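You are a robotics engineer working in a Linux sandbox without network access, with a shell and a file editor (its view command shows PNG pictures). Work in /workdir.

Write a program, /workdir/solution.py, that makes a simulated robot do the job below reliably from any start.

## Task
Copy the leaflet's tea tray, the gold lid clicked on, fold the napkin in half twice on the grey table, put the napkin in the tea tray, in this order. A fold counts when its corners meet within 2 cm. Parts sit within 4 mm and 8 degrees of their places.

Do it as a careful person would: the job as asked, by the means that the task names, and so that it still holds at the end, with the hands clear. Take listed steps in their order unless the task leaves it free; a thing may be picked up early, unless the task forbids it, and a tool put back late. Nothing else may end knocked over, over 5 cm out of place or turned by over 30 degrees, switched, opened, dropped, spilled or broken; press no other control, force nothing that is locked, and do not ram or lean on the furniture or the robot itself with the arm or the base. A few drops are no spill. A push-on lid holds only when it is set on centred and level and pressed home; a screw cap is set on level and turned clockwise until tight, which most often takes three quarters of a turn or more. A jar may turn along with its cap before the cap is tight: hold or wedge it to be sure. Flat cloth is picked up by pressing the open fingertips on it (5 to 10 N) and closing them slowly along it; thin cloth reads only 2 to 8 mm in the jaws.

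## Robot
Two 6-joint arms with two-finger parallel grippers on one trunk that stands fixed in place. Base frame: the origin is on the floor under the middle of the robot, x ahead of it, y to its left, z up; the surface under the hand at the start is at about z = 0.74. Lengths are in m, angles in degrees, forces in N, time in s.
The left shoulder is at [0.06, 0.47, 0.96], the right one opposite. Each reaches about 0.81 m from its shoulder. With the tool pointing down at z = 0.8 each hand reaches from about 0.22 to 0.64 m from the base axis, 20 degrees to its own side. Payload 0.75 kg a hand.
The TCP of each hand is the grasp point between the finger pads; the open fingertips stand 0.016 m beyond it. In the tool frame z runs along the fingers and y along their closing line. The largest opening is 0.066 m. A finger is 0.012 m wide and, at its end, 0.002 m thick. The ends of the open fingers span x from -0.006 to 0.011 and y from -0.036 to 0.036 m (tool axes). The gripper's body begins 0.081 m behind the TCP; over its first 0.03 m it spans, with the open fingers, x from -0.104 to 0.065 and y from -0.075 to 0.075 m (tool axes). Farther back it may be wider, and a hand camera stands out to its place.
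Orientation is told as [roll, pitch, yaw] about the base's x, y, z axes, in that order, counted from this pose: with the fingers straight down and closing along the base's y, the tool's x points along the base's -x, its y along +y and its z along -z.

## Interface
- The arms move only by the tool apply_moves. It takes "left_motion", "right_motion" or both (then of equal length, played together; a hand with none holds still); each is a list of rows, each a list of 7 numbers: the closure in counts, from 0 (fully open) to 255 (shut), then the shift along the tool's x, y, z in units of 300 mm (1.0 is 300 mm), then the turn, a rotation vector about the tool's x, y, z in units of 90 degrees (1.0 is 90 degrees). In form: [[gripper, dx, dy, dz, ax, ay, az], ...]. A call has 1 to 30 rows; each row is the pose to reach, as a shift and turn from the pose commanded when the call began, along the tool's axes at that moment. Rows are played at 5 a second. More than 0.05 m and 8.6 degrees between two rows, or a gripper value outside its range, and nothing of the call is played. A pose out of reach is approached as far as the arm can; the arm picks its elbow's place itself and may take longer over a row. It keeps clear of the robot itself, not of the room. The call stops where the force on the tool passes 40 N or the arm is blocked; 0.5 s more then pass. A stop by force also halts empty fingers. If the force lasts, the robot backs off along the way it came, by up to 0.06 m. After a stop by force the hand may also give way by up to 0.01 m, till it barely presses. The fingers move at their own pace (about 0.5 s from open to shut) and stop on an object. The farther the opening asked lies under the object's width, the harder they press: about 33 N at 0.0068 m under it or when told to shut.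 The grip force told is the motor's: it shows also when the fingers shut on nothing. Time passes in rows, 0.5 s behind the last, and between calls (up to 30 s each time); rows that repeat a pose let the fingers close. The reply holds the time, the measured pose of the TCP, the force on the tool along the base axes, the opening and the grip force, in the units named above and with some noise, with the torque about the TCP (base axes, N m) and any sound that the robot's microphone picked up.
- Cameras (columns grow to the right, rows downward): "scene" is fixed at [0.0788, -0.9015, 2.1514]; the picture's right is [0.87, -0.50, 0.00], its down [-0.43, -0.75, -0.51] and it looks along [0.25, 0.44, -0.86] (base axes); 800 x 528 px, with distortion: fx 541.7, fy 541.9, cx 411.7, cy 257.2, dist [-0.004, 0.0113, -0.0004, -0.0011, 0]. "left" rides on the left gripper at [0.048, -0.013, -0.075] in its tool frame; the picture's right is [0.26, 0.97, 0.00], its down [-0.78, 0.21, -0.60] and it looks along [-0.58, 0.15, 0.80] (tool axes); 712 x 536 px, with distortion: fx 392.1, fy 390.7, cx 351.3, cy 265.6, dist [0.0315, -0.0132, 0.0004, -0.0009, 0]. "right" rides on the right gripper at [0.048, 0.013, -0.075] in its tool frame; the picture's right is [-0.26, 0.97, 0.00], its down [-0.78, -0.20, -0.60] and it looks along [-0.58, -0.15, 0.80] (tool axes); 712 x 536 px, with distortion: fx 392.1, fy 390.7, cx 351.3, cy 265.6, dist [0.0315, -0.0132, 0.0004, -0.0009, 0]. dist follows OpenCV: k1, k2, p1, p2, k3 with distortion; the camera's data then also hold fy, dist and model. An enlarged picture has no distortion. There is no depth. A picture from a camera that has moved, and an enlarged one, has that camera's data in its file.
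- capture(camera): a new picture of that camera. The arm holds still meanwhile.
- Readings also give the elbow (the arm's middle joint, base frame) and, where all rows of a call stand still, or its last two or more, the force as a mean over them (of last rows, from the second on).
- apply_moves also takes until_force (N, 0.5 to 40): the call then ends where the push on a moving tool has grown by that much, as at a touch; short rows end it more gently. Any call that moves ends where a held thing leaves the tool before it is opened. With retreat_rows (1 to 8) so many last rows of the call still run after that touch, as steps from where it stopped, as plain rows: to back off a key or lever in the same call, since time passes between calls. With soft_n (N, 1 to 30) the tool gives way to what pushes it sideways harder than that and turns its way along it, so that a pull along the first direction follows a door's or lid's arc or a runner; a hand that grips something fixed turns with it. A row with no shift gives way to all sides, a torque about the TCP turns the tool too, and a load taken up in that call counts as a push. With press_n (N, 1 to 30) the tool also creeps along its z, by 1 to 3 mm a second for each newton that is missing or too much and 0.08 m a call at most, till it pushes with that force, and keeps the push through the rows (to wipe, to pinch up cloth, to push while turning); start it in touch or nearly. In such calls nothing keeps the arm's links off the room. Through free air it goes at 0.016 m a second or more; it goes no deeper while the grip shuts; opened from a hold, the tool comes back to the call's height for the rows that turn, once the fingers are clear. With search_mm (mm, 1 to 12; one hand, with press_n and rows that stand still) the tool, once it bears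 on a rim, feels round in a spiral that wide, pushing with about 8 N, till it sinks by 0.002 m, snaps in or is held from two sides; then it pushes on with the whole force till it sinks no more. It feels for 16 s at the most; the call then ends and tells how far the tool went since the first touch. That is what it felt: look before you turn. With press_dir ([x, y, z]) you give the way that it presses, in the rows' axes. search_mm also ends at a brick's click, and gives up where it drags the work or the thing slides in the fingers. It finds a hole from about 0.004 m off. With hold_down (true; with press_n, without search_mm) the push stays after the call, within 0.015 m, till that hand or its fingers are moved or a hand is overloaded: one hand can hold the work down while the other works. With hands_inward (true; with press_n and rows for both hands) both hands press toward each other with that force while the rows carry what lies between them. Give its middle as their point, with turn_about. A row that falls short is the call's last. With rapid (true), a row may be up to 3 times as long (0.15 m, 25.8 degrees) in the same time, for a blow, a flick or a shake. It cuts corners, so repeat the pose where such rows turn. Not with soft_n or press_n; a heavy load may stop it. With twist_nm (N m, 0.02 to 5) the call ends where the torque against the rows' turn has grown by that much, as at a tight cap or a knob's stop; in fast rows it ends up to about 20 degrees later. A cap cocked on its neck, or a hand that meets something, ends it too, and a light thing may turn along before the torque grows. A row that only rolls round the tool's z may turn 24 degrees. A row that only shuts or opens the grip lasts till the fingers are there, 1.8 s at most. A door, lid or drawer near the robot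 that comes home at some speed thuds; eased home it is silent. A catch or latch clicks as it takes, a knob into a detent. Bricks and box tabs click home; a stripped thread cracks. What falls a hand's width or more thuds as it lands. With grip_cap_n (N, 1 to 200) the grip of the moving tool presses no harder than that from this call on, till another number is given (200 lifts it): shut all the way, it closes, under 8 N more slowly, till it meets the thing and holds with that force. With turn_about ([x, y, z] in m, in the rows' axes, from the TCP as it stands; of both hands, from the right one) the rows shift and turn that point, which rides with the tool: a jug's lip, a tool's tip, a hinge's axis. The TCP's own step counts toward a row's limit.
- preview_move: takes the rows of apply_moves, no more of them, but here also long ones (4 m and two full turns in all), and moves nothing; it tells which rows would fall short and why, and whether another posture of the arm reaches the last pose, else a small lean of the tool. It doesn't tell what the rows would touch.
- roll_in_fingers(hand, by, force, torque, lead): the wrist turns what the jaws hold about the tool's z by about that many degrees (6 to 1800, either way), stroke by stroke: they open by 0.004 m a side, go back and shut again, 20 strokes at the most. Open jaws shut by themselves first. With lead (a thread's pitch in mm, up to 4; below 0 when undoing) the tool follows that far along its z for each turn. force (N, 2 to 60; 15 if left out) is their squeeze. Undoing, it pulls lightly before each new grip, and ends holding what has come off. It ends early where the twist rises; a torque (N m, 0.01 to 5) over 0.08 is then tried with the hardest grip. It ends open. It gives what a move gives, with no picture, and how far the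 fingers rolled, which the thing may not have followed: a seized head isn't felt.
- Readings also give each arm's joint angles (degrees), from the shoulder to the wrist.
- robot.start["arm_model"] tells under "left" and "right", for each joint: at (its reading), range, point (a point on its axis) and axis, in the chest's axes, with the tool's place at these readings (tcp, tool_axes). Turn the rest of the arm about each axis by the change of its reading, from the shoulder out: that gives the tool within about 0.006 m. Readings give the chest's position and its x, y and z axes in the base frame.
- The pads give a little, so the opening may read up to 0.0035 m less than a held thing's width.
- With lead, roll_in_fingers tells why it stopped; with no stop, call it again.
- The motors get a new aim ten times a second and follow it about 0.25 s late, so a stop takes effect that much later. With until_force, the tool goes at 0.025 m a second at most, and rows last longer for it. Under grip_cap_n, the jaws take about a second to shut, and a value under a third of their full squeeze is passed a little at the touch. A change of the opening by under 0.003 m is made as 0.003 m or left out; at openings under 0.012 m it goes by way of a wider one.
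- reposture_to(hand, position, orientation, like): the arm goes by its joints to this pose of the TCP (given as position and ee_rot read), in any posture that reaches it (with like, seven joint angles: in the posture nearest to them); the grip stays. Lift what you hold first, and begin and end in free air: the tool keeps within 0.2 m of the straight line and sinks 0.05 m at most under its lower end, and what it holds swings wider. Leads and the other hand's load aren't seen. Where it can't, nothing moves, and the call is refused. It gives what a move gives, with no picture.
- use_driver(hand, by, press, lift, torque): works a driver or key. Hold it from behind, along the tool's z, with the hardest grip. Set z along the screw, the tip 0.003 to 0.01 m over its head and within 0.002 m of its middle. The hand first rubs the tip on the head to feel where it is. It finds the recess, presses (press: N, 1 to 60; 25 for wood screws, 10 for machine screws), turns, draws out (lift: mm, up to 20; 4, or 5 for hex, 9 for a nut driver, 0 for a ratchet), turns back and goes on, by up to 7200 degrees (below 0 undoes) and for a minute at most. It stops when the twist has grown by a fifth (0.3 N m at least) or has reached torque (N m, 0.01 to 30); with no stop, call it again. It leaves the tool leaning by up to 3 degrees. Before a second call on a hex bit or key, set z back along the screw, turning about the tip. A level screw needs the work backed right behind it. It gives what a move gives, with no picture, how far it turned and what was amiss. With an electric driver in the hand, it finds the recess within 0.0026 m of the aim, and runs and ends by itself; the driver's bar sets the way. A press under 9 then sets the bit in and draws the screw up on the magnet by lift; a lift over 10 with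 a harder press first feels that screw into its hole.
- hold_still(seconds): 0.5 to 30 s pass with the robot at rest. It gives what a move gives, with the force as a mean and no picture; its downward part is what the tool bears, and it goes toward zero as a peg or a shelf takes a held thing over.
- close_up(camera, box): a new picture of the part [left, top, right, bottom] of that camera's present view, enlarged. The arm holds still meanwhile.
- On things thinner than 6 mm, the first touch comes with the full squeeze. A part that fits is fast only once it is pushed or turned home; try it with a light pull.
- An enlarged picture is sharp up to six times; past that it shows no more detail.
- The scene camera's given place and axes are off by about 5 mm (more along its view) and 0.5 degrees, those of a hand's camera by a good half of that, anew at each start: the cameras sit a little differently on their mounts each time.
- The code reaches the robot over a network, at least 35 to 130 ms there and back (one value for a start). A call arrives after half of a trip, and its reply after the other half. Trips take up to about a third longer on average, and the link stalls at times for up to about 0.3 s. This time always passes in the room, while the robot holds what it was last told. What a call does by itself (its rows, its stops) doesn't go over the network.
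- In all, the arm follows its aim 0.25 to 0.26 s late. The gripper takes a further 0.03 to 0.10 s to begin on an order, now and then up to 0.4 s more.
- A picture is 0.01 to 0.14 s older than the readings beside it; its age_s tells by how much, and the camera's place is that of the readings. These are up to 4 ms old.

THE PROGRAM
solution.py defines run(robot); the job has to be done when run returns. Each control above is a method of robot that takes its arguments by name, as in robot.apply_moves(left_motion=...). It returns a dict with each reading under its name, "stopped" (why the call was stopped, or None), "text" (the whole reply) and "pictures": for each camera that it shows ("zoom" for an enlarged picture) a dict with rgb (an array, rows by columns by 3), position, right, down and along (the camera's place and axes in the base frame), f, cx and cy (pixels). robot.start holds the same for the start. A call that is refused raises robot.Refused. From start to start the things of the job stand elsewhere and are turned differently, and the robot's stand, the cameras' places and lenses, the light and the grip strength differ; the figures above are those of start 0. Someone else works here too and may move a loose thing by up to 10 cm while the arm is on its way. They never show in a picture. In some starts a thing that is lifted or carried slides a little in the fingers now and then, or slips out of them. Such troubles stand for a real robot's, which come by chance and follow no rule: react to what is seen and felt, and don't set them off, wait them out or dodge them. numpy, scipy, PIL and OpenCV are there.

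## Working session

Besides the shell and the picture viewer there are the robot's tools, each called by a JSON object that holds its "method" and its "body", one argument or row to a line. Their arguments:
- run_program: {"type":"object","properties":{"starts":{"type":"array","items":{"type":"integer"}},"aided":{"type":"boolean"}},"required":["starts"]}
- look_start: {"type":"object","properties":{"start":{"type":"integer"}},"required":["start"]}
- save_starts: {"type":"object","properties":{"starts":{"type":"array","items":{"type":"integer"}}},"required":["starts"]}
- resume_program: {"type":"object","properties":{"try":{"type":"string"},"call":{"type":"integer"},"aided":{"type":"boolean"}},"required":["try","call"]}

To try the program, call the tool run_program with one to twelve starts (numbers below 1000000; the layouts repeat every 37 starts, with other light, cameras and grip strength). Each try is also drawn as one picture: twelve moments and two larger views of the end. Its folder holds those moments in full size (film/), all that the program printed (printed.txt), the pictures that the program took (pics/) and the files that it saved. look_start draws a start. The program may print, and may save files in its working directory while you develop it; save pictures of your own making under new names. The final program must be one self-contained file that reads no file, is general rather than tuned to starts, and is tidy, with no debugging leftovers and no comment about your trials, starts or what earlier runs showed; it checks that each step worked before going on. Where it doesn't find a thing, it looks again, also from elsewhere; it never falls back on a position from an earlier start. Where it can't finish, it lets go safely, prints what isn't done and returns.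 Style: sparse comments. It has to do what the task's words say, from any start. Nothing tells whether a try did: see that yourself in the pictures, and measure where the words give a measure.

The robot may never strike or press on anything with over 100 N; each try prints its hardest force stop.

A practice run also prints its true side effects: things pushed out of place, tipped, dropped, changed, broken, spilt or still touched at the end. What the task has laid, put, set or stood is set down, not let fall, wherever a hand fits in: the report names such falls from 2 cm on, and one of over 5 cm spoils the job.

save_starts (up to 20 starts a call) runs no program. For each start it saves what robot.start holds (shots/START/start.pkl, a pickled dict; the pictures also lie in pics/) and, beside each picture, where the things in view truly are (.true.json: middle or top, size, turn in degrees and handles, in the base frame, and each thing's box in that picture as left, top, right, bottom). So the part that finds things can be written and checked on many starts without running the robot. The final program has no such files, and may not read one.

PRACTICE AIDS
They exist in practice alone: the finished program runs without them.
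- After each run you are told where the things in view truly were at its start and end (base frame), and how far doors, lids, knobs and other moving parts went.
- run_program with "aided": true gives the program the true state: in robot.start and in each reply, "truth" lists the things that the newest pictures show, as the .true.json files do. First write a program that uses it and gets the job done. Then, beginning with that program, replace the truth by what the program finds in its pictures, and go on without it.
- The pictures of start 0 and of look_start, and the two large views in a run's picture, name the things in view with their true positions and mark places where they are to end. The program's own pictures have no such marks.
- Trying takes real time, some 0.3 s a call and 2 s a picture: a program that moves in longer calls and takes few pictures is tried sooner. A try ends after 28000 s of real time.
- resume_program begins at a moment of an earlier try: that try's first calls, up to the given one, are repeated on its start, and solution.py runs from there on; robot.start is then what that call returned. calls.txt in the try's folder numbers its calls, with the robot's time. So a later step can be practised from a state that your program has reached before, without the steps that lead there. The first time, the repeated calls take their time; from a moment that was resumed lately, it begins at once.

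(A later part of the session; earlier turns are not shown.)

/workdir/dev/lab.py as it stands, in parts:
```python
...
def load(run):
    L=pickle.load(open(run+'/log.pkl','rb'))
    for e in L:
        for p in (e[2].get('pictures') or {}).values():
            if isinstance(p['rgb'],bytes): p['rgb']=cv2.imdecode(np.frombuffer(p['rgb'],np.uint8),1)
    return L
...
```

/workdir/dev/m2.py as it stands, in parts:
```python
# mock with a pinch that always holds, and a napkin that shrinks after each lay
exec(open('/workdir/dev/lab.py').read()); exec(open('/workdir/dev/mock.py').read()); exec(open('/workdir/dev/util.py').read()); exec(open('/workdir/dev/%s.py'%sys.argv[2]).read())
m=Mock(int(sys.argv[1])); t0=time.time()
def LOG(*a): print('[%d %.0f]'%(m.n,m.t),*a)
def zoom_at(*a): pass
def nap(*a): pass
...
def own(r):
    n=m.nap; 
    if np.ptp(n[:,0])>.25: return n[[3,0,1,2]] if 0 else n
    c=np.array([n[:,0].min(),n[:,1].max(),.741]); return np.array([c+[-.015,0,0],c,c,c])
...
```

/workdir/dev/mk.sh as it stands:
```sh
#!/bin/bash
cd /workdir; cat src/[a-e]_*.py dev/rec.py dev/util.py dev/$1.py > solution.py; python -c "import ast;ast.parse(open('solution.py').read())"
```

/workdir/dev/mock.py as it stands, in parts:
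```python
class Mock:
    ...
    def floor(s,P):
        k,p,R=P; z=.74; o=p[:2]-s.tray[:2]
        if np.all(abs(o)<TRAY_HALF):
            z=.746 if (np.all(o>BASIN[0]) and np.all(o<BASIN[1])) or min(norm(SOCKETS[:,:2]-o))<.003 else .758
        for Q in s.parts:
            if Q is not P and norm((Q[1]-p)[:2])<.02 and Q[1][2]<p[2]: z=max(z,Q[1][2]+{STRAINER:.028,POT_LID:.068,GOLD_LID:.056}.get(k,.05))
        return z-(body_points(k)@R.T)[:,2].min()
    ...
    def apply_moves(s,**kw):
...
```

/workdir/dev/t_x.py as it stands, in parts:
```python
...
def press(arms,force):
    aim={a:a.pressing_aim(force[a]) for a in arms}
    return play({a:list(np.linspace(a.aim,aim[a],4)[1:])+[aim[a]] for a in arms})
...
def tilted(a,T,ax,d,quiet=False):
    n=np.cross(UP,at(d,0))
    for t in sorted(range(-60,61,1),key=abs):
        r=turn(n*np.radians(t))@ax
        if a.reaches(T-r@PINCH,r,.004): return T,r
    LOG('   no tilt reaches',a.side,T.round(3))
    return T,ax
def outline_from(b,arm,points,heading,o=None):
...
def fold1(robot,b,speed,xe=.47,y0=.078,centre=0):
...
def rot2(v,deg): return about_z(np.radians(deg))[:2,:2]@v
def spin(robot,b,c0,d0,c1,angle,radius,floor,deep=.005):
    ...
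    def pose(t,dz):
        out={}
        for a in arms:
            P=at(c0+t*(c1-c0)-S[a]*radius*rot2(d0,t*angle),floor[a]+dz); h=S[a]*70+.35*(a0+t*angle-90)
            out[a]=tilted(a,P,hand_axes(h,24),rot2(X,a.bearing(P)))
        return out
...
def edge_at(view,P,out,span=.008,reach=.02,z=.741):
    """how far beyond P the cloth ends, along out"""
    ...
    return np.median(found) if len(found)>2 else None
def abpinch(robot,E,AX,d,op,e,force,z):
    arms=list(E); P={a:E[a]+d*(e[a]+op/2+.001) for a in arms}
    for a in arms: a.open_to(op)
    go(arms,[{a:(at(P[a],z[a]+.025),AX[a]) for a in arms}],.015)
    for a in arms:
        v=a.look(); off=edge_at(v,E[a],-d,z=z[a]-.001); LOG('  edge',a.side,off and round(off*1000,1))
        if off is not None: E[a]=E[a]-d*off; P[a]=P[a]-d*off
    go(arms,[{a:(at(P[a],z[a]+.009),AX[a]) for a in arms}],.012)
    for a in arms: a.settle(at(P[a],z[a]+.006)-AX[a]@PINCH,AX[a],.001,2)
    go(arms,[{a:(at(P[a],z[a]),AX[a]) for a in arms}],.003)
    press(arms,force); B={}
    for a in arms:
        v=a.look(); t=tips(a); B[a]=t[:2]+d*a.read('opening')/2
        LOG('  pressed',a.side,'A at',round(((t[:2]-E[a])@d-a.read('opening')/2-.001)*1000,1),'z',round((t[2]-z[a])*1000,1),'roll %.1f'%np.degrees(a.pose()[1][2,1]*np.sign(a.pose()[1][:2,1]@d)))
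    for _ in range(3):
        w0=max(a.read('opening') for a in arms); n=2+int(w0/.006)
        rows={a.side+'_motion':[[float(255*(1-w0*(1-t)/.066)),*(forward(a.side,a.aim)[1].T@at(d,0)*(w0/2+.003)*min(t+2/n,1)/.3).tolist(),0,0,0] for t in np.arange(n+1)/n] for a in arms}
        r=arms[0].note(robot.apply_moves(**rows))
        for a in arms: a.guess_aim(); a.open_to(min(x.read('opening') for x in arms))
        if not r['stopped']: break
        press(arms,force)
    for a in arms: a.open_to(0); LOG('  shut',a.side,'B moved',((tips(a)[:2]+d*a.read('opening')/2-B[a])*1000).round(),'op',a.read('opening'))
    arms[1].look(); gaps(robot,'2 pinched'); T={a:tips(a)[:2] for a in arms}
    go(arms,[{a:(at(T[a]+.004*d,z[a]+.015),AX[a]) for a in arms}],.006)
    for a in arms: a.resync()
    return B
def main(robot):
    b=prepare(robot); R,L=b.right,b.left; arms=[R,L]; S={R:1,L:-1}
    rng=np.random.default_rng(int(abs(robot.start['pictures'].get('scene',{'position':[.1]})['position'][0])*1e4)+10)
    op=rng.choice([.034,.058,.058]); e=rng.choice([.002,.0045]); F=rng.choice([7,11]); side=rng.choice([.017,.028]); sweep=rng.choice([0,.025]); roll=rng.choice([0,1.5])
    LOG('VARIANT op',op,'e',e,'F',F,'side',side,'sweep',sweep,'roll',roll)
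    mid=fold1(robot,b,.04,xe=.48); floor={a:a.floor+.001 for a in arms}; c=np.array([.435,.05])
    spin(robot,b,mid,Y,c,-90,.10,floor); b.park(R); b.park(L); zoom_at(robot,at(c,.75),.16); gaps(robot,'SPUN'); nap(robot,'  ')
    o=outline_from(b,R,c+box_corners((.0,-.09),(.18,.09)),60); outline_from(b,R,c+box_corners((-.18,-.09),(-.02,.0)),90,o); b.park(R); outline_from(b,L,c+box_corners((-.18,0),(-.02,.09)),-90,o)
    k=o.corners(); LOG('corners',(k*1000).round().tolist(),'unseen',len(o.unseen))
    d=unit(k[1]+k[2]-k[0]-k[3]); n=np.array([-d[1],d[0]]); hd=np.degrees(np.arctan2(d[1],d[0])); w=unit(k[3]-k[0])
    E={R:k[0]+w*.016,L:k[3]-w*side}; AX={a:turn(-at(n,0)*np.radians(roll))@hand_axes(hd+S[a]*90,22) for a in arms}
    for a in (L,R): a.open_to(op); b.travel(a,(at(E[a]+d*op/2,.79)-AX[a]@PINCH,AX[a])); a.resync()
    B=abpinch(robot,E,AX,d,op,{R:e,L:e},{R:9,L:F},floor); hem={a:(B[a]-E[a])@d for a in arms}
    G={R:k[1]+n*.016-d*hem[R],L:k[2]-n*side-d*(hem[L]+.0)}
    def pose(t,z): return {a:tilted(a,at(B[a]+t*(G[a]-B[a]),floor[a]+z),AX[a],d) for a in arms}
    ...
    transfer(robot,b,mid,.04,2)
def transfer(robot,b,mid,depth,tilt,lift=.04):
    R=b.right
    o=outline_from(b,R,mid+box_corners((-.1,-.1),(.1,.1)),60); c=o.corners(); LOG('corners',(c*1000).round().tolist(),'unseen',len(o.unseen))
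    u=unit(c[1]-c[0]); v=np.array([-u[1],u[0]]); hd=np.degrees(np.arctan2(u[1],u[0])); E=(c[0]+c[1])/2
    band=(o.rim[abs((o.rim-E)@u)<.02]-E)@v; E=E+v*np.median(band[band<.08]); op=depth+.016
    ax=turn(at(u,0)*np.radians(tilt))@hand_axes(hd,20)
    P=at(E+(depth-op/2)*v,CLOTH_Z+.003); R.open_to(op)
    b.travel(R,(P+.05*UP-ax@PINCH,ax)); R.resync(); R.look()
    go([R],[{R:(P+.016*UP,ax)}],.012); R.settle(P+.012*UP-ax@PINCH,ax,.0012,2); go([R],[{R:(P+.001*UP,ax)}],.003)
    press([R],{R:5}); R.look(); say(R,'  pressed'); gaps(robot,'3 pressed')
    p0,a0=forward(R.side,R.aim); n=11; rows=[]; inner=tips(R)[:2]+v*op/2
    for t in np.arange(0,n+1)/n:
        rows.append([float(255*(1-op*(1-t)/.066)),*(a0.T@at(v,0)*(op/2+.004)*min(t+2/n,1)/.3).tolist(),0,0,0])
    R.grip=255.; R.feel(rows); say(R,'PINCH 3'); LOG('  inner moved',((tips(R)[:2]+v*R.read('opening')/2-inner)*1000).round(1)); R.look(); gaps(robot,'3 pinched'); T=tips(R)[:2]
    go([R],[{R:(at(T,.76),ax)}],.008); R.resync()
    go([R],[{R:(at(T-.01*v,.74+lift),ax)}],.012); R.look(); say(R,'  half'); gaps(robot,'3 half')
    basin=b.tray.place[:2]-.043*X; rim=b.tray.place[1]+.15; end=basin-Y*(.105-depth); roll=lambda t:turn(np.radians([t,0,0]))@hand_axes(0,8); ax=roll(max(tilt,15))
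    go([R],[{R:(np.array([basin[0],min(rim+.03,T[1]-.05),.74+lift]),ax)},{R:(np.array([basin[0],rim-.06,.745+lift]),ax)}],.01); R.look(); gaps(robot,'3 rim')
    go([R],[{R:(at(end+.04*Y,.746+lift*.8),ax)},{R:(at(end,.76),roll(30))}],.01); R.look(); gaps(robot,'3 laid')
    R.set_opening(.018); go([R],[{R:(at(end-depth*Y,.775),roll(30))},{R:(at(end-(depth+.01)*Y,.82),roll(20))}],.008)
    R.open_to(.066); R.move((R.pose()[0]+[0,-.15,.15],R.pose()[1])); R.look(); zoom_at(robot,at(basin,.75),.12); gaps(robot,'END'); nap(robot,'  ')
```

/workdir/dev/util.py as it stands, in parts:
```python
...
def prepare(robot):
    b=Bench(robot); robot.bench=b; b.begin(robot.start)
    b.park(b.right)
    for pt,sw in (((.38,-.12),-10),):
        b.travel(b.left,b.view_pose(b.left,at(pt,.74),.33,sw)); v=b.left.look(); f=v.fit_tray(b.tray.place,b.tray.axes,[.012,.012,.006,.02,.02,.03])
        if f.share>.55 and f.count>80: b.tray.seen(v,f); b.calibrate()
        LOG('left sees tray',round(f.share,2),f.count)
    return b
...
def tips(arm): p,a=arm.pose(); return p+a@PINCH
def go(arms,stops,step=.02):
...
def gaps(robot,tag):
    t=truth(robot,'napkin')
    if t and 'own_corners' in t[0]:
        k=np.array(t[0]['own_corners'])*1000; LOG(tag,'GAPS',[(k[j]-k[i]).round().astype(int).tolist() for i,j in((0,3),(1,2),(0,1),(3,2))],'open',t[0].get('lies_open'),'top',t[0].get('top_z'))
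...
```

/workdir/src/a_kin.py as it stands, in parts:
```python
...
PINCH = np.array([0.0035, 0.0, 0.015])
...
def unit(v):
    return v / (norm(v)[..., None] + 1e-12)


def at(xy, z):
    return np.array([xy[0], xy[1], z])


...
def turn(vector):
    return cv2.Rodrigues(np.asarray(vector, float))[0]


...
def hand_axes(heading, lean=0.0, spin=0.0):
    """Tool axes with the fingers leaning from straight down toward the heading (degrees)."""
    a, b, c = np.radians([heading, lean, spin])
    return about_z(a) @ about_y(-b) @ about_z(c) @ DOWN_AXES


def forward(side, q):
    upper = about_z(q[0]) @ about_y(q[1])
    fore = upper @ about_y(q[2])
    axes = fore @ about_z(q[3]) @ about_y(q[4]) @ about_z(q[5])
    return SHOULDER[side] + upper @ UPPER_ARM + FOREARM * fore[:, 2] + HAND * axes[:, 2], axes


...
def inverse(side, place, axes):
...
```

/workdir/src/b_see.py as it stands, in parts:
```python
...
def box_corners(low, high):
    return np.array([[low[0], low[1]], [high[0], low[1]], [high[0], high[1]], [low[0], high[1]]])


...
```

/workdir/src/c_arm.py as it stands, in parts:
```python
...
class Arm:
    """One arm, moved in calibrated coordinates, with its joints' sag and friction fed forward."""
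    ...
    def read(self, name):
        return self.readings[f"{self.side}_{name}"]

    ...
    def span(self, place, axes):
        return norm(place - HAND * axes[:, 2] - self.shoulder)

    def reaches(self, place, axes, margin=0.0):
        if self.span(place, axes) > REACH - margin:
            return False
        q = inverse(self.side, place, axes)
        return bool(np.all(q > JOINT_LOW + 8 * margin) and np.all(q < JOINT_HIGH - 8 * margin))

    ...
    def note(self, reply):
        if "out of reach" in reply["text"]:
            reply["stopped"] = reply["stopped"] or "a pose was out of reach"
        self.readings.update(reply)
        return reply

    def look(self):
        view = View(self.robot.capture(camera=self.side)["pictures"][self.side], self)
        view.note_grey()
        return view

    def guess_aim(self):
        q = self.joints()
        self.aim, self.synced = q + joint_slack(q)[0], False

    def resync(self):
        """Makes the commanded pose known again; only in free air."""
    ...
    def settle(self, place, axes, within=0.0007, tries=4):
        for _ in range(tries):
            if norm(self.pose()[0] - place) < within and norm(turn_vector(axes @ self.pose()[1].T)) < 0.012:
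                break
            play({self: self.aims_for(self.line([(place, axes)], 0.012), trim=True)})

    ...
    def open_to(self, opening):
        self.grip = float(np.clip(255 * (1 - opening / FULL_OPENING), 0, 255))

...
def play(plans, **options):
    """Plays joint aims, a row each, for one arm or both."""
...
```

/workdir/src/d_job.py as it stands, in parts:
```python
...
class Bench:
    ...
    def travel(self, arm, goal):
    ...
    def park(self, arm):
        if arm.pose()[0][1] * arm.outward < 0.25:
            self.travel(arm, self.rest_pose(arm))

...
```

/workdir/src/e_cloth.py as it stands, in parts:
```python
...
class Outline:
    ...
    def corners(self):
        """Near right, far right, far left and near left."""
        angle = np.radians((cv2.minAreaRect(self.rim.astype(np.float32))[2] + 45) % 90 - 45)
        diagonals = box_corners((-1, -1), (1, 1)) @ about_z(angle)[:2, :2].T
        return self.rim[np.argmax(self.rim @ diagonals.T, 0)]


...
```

```bash
cd /workdir && sed -i 's/if f.share>.55 and f.count>80/if f.share>.48 and f.count>80/' dev/util.py && python - <<'E'
s=open('dev/t_x.py').read()
a=s.index('def abpinch'); b=s.index('def transfer')
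new='''def abpinch(robot,E,AX,d,op,e,force,z):
    arms=list(E); P={a:E[a]+d*(e[a]+op/2) for a in arms}
    for a in arms: a.open_to(op)
    go(arms,[{a:(at(P[a],z[a]+.02),AX[a]) for a in arms}],.015)
    for a in arms:
        v=a.look(); off=edge_at(v,E[a],-d,z=z[a]-.001); LOG('  edge',a.side,off and round(off*1000,1))
        if off is not None: E[a]=E[a]-d*off; P[a]=P[a]-d*off
    todo=arms
    for k in range(3):
        go(todo,[{a:(at(P[a],z[a]+.009),AX[a]) for a in todo}],.006)
        for a in todo: a.settle(at(P[a],z[a]+.006)-AX[a]@PINCH,AX[a],.001,2)
        go(todo,[{a:(at(P[a],z[a]+.001),AX[a]) for a in todo}],.003); before={a:tips(a) for a in todo}
        press(todo,force); again=[]
        for a in todo:
            v=a.look(); A=tips(a)[:2]-d*a.read('opening')/2; off=edge_at(v,A,-d,.016,z=z[a]-.001)
            LOG('  pressed',a.side,'A at',round((A-E[a])@d*1000,1),'seen',off and round(off*1000,1),'drift',round((tips(a)-before[a])[:2]@d*1000,1),'z',round((tips(a)[2]-z[a])*1000,1),'roll %.1f'%np.degrees(a.pose()[1][2,1]*np.sign(a.pose()[1][:2,1]@d)))
            if off is not None and abs(off-e[a])>(.0015 if a.side=='left' else .003) and k<2: P[a]=P[a]+d*(e[a]-off)*.8; again.append(a)
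        if not again: break
        todo=again; go(todo,[{a:(at(tips(a),z[a]+.012),AX[a]) for a in todo}],.004)
    B={a:tips(a)[:2]+d*a.read('opening')/2 for a in arms}
    for _ in range(3):
        w0=max(a.read('opening') for a in arms); n=2+int(w0/.006)
        rows={a.side+'_motion':[[float(np.clip(255*(1-w0*(1-t)/.066),0,255)),*(forward(a.side,a.aim)[1].T@at(d,0)*(w0/2+.002)*min(t+2/n,1)/.3).tolist(),0,0,0] for t in np.arange(n+1)/n] for a in arms}
        r=arms[0].note(robot.apply_moves(**rows))
        for a in arms: a.guess_aim(); a.open_to(min(x.read('opening') for x in arms))
        if not r['stopped']: break
        press(arms,force)
    for a in arms: a.open_to(0); LOG('  shut',a.side,'B moved',((tips(a)[:2]+d*a.read('opening')/2-B[a])*1000).round(),'op',a.read('opening'))
    arms[1].look(); gaps(robot,'2 pinched'); T={a:tips(a)[:2] for a in arms}
    go(arms,[{a:(at(T[a]+.004*d,z[a]+.015),AX[a]) for a in arms}],.006)
    for a in arms: a.resync()
    return B
def spread(robot,A,AX,d,z,force,tag):
    arms=list(A)
    for a in arms: a.open_to(0)
    go(arms,[{a:(at(A[a],z[a]+.05),AX[a]) for a in arms},{a:(at(A[a],z[a]+.003),AX[a]) for a in arms}],.012)
    press(arms,{a:force for a in arms}); arms[1].look(); T={a:tips(a) for a in arms}; n=10
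    rows={a.side+'_motion':[[float(255*(1-t)),*(forward(a.side,a.aim)[1].T@at(d,0)*.034*min(t+1/n,1)/.3).tolist(),0,0,0] for t in np.r_[np.arange(n+1)/n,1]] for a in arms}
    r=arms[0].note(robot.apply_moves(**rows))
    for a in arms: a.guess_aim(); a.open_to(.066)
    LOG('  spread A moved',[((tips(a)-at(d,0)*a.read('opening')/2-T[a])*1000).round().tolist() for a in arms],r['stopped'])
    go(arms,[{a:(at(tips(a),z[a]+.04),AX[a]) for a in arms}],.008); arms[1].look(); gaps(robot,tag)
def main(robot):
    b=prepare(robot); R,L=b.right,b.left; arms=[R,L]; S={R:1,L:-1}
    k=int(abs(robot.start['pictures'].get('scene',{'position':[.1]})['position'][0])*1e4); rng=np.random.default_rng(k+11)
    op=.066; e=[.002,.0035][k%2]; F=[7,10][k//2%2]; side=.022; sweep=[0,.03][k//4%2]; roll=0; FS=rng.choice([3,6])
    LOG('VARIANT e',e,'F',F,'sweep',sweep,'FS',FS)
    mid=fold1(robot,b,.04,xe=.48); floor={a:a.floor+.001 for a in arms}; c=np.array([.435,.05])
    spin(robot,b,mid,Y,c,-90,.10,floor); b.park(R); b.park(L); zoom_at(robot,at(c,.75),.16); gaps(robot,'SPUN'); nap(robot,'  ')
    o=outline_from(b,R,c+box_corners((.0,-.09),(.18,.09)),60); outline_from(b,R,c+box_corners((-.18,-.09),(-.02,.0)),90,o); b.park(R); outline_from(b,L,c+box_corners((-.18,0),(-.02,.09)),-90,o)
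    k=o.corners(); LOG('corners',(k*1000).round().tolist(),'unseen',len(o.unseen))
    d=unit(k[1]+k[2]-k[0]-k[3]); n=np.array([-d[1],d[0]]); hd=np.degrees(np.arctan2(d[1],d[0])); w=unit(k[3]-k[0])
    E={R:k[0]+w*.016,L:k[3]-w*side}; AX={a:turn(-at(n,0)*np.radians(roll))@hand_axes(hd+S[a]*90,22) for a in arms}
    for a in (L,R): a.open_to(op); b.travel(a,(at(E[a]+d*op/2,.79)-AX[a]@PINCH,AX[a])); a.resync()
    B=abpinch(robot,E,AX,d,op,{R:.004,L:e},{R:9,L:F},floor); hem={a:(B[a]-E[a])@d for a in arms}
    G={R:k[1]+n*.016-d*(hem[R]-.005),L:k[2]-n*side-d*(hem[L]-.005)}
    def pose(t,z): return {a:tilted(a,at(B[a]+t*(G[a]-B[a]),floor[a]+z),AX[a],d) for a in arms}
    go(arms,[pose(.2,.05),pose(.5,.075)],.015); L.look(); gaps(robot,'2 mid'); t=tips(L); LOG('  rel',[((x-t)*1000).round().tolist() for x in own(robot)[1:3]],[a.read('opening') for a in arms])
    go(arms,[pose(.8,.055),pose(.97,.025),pose(1,.012)],.015); L.look(); gaps(robot,'2 laid'); nap(robot,'  ')
    for a in arms: a.open_to(.02 if sweep else .066)
    play({a:[a.aim] for a in arms}); L.look()
    go(arms,[pose(1+sweep/.21,.016),pose(1+sweep/.21,.06)],.008); L.look(); gaps(robot,'2 free')
    for a in arms: a.resync()
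    for back,tag in((.048-sweep*.7,'spread 1'),(.008,'spread 2')):
        spread(robot,{a:G[a]-d*back+S[a]*n*.008 for a in arms},AX,d,{a:floor[a]+.002 for a in arms},FS,tag)
    go(arms,[{a:(tips(a)+[0,-S[a]*.06,.02],a.pose()[1]) for a in arms}],.025)
    b.park(R); b.park(L); c=c+d*.086; zoom_at(robot,at(c,.75),.11); gaps(robot,'FOLD 2'); nap(robot,'  ')
    mid=np.array([b.tray.place[0]-.043,.04]); spin(robot,b,c,d,mid,90-hd,.062,{a:floor[a]+.002 for a in arms})
    b.park(R); b.park(L); zoom_at(robot,at(mid,.75),.11); gaps(robot,'SPUN 2')
    transfer(robot,b,mid,.04,2)
'''
s=s[:a]+new+s[b:]
s=s.replace("P=at(c0+t*(c1-c0)-S[a]*radius*rot2(d0,t*angle),floor[a]+dz)","P=at(c0+t*(c1-c0)-S[a]*(radius+.004*min(4*t,1))*rot2(d0,t*angle),floor[a]+dz)")
open('dev/t_y.py','w').write(s)
E
python dev/m2.py 49 t_y 2>&1 | tail -30 | cut -c1-200; python - <<'E'
import pickle
for s in [12,49,86,123,160,197,234,271,308,345]:
    import json,glob
    f=glob.glob(f'/workdir/runs/029_start{s}/pics/000_scene.json')
    if f:
        k=int(abs(json.load(open(f[0]))['position'][0])*1e4); print(s,k%2,k//2%2,k//4%2)
E
```

```text
[102 247]    out of reach right [540. -37. 764.] 0.603 [ 37.  75.  22.  18.  73. -57.]
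[102 247]    out of reach right [540. -37. 771.] 0.602 [ 37.  73.  23.  18.  72. -57.]
[102 247]    out of reach right [540. -37. 777.] 0.602 [ 37.  72.  25.  18.  72. -57.]
[102 247]    out of reach right [540. -37. 784.] 0.601 [ 37.  70.  26.  18.  71. -58.]
[102 247]    out of reach right [540. -37. 790.] 0.6 [ 37.  69.  27.  19.  71. -58.]
[102 247]    out of reach right [540. -37. 794.] 0.599 [ 37.  69.  28.  19.  71. -58.]
[102 247]    out of reach right [540. -37. 796.] 0.599 [ 37.  68.  28.  19.  71. -58.]
[102 247]    out of reach right [540. -38. 797.] 0.599 [ 37.  68.  28.  19.  71. -58.]
MOCK out of reach right 103
MOCK out of reach right 103
MOCK out of reach right 103
MOCK out of reach right 103
MOCK out of reach right 103
MOCK out of reach right 103
MOCK out of reach right 103
MOCK out of reach right 103
[104 252]    out of reach right [544. -58. 765.] 0.594 [ 35.  68.  34.  20.  67. -61.]
MOCK out of reach right 105
MOCK out of reach right 106
MOCK out of reach right 106
MOCK out of reach right 106
MOCK out of reach right 106
[111 279]   spin z [np.float64(-0.3), np.float64(0.5)]
[112 289]   spin end [[1.0, 1.0, 0.0], [1.0, -1.0, -0.0]]
[116 302]   view right (0.42, 45, np.float64(0.020470457622542605))
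[118 306] corners [[310.0, -46.0], [480.0, -44.0], [478.0, 126.0], [308.0, 126.0]] unseen 0
[125 317]   pressed right tips [393.0, -38.0, 742.0] open 0.056 F [0, 0, 0] roll 1.1
[126 320] PINCH 3 right tips [392.0, -12.0, 741.0] open 0.002 F [0, 0, 0] roll 0.3
[126 320]   inner moved [-0.6 -1.4]
[130 324]   half right tips [392.0, -22.0, 780.0] open 0.002 F [0, 0, 0] roll 2.0
12 1 0 0
49 0 1 1
86 1 1 0
123 1 1 1
160 0 0 0
197 0 0 0
234 0 0 1
271 0 0 0
308 1 1 1
345 0 1 0
```

```bash
cd /workdir && python - <<'E'
s=open('dev/t_y.py').read()
s=s.replace("c=np.array([.435,.05])","c=np.array([.43,.02])")
s=s.replace("        spread(robot,{a:G[a]-d*back+S[a]*n*.008 for a in arms},AX,d,","        AX={a:next(x for x in (hand_axes(hd+S[a]*90,l) for l in range(22,60,3)) if a.reaches(at(G[a]+d*.03,.75)-x@PINCH,x,.012)) for a in arms}\n        spread(robot,{a:G[a]-d*back+S[a]*n*.008 for a in arms},AX,d,")
s=s.replace("mid=np.array([b.tray.place[0]-.043,.04])","mid=np.array([b.tray.place[0]-.043,.02])")
s=s.replace("sweep=[0,.03][k//4%2]","sweep=[0,.03][k//8%2]")
open('dev/t_y.py','w').write(s)
E
python dev/m2.py 49 t_y 2>&1 | tail -32 | cut -c1-200 && dev/mk.sh t_y
```

```text
[26 41]   view left (0.25, -60, np.float64(0.028602791904453938))
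[28 45]   corner [ 0. -2.]
[28 45]   corner [2. 0.]
[28 45] frame [-0.17 -0.17]
[28 45] skew -0.0032312765119303644
[34 63] PINCH right off [-8.5 -8.9 -1. ] roll 1.6 op 0.002 [0, 0, 0]
[34 63] PINCH left off [-5.   2.8 -1.1] roll -1.2 op 0.002 [0, 0, 0]
[39 83]   hang right tips [265.0, -83.0, 904.0] open 0.002 F [0, 0, 0] roll 0.0
[39 83]   hang left tips [265.0, 239.0, 904.0] open 0.002 F [0, 0, 0] roll -0.0
[40 88]   lay rows 9 time 4.8
[41 88]   laid right tips [480.0, -83.0, 753.0] open 0.002 F [0, 0, 0] roll 8.0
[49 114]   spin z [np.float64(2.0), np.float64(1.8)]
[50 124]   spin end [[-0.0, -2.0, 2.0], [2.0, -1.0, 2.0]]
[54 138]   view right (0.42, -30, np.float64(0.04194268670839453))
[56 141]   view right (0.3, 60, np.float64(0.025962929745444965))
[59 150]   view left (0.3, -60, np.float64(0.026020681245747114))
[61 155] corners [[258.0, -66.0], [598.0, -64.0], [598.0, 106.0], [260.0, 104.0]] unseen 0
[65 164]   edge right 1.4
[66 164]   edge left 4.2
[72 174]   pressed right A at -1.5 seen -1.4 drift -5.2 z 2.5 roll -1.1
[73 174]   pressed left A at -1.8 seen -1.8 drift -3.8 z 2.3 roll -0.8
[80 188]   pressed right A at 3.6 seen None drift -4.7 z 2.4 roll -1.0
[81 188]   pressed left A at 1.0 seen 1.0 drift -4.1 z 2.3 roll -0.9
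[82 195]   shut right B moved [-3. -5.] op 0.002
[82 195]   shut left B moved [-3.  2.] op 0.002
[86 206]   rel [[172.0, -151.0, -74.0], [172.0, 21.0, -74.0]] [0.002, 0.002]
Traceback (most recent call last):
  File "/workdir/dev/m2.py", line 28, in <module>
    main(m)
    ~~~~^^^
  File "<string>", line 193, in main
StopIteration
```

```bash
cd /workdir && sed -n 1,111p src/a_kin.py | grep -n -E "^[A-Z_]+.*=|def " ; cat > /tmp/q.py <<'E'
exec(open('/workdir/dev/lab.py').read())
d=pickle.load(open('/workdir/shots/12/start.pkl','rb')); R=Arm(None,d,'right'); L=Arm(None,d,'left')
for a,P,h in((R,(.566,-.05,.75),90),(L,(.566,.08,.75),-90),(R,(.53,-.05,.75),90)):
  for l in range(20,60,5):
    x=hand_axes(h,l); p=np.array(P)-x@PINCH; print(a.side,l,round(a.span(p,x),3),np.degrees(inverse(a.side,p,x)).round(),a.reaches(p,x,.012))
E
python /tmp/q.py
```

```text
6:UP = np.array([0.0, 0.0, 1.0])
7:DOWN_AXES = np.diag([-1.0, 1.0, -1.0])
8:SHOULDER = {"left": np.array([0.06, 0.47, 0.96]), "right": np.array([0.06, -0.47, 0.96])}
9:UPPER_ARM, FOREARM, HAND = np.array([0.0595, 0.0, 0.3]), 0.3, 0.2
10:JOINT_LOW = np.radians([-170, -100, 14, -170, 8, -170])
11:JOINT_HIGH = np.radians([170, 68, 172, 170, 122, 170])
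12:REACH, FULL_OPENING = 0.598, 0.066
13:BIAS_SPREAD = 0.03
14:STIFFNESS = np.array([216.0, 216, 216, 72, 72, 72])
15:PINCH = np.array([0.0035, 0.0, 0.015])
22:def norm(v):
26:def unit(v):
30:def at(xy, z):
34:def cross(a, b):
38:def compose(outer, inner):
42:def relative(frame, pose):
46:def swing(a, b):
52:def axes_about(axis):
56:def turn(vector):
60:def turn_vector(matrix):
64:def about_y(a):
68:def about_z(a):
72:def hand_axes(heading, lean=0.0, spin=0.0):
78:def forward(side, q):
85:def joint_axes(side, q):
95:def inverse(side, place, axes):
105:def joint_slack(q):
right 20 0.615 [ 35.  79.  11.  17.  78. -57.] False
right 25 0.606 [ 33.  78.  15.  22.  74. -60.] False
right 30 0.597 [ 32.  71.  31.  28.  64. -68.] False
right 35 0.589 [ 31.  68.  38.  35.  59. -74.] False
right 40 0.582 [ 29.  67.  43.  43.  56. -81.] False
right 45 0.576 [ 28.  67.  47.  50.  54. -88.] False
right 50 0.572 [ 27.  67.  50.  58.  53. -96.] False
right 55 0.569 [  26.   67.   52.   66.   54. -103.] False
left 20 0.599 [-32.  71.  29. -18.  70.  62.] False
left 25 0.59 [-31.  67.  38. -24.  64.  68.] False
left 30 0.581 [-29.  65.  44. -30.  59.  74.] False
left 35 0.574 [-28.  64.  48. -38.  56.  80.] False
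left 40 0.568 [-27.  63.  52. -45.  54.  87.] False
left 45 0.563 [-25.  63.  55. -53.  53.  94.] False
left 50 0.559 [-24.  63.  57. -60.  54. 101.] False
left 55 0.556 [-23.  64.  58. -67.  55. 108.] False
right 20 0.586 [ 37.  65.  41.  18.  63. -60.] False
right 25 0.576 [ 35.  62.  47.  24.  58. -65.] True
right 30 0.567 [ 34.  60.  53.  31.  53. -72.] True
right 35 0.558 [ 33.  59.  57.  39.  50. -80.] True
right 40 0.551 [ 31.  59.  60.  47.  48. -88.] True
right 45 0.545 [ 30.  59.  63.  56.  48. -96.] True
right 50 0.54 [  29.   60.   65.   64.   48. -104.] True
right 55 0.537 [  28.   60.   66.   72.   50. -111.] True
```

```bash
cd /workdir && sed -i 's/c=np.array(\[.43,.02\])/c=np.array([.425,.01])/; s/next(x for x in (hand_axes(hd+S\[a\]\*90,l) for l in range(22,60,3)) if a.reaches(at(G\[a\]+d\*.03,.75)-x@PINCH,x,.012))/next((x for x in (hand_axes(hd+S[a]*90,l) for l in range(22,46,3)) if a.reaches(at(G[a]+d*.03,.75)-x@PINCH,x,.006)),hand_axes(hd+S[a]*90,42))/' dev/t_y.py && python dev/m2.py 49 t_y 2>&1 | tail -14 | cut -c1-200 && dev/mk.sh t_y
```

```text
[81 187]   pressed left A at 1.0 seen 1.0 drift -3.6 z 2.3 roll -0.9
[82 194]   shut right B moved [-3. -4.] op 0.002
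[82 194]   shut left B moved [-3.  3.] op 0.002
[86 205]   rel [[173.0, -152.0, -74.0], [173.0, 20.0, -74.0]] [0.002, 0.002]
[96 233]   spread A moved [[-4.0, -1.0, 1.0], [-5.0, 0.0, 1.0]] None
[102 251]   spread A moved [[2.0, -0.0, 1.0], [1.0, -1.0, 1.0]] None
[111 282]   spin z [np.float64(-0.3), np.float64(1.1)]
[112 292]   spin end [[-1.0, -1.0, -0.0], [2.0, -1.0, -0.0]]
[116 306]   view right (0.42, -45, np.float64(0.020159845100865572))
[118 309] corners [[308.0, -64.0], [480.0, -64.0], [478.0, 106.0], [308.0, 106.0]] unseen 0
[125 318]   pressed right tips [392.0, -55.0, 742.0] open 0.056 F [0, 0, 0] roll 1.1
[126 321] PINCH 3 right tips [391.0, -30.0, 741.0] open 0.002 F [0, 0, 0] roll 0.3
[126 321]   inner moved [-0.8 -1.7]
[130 326]   half right tips [391.0, -40.0, 780.0] open 0.002 F [0, 0, 0] roll 2.0
```

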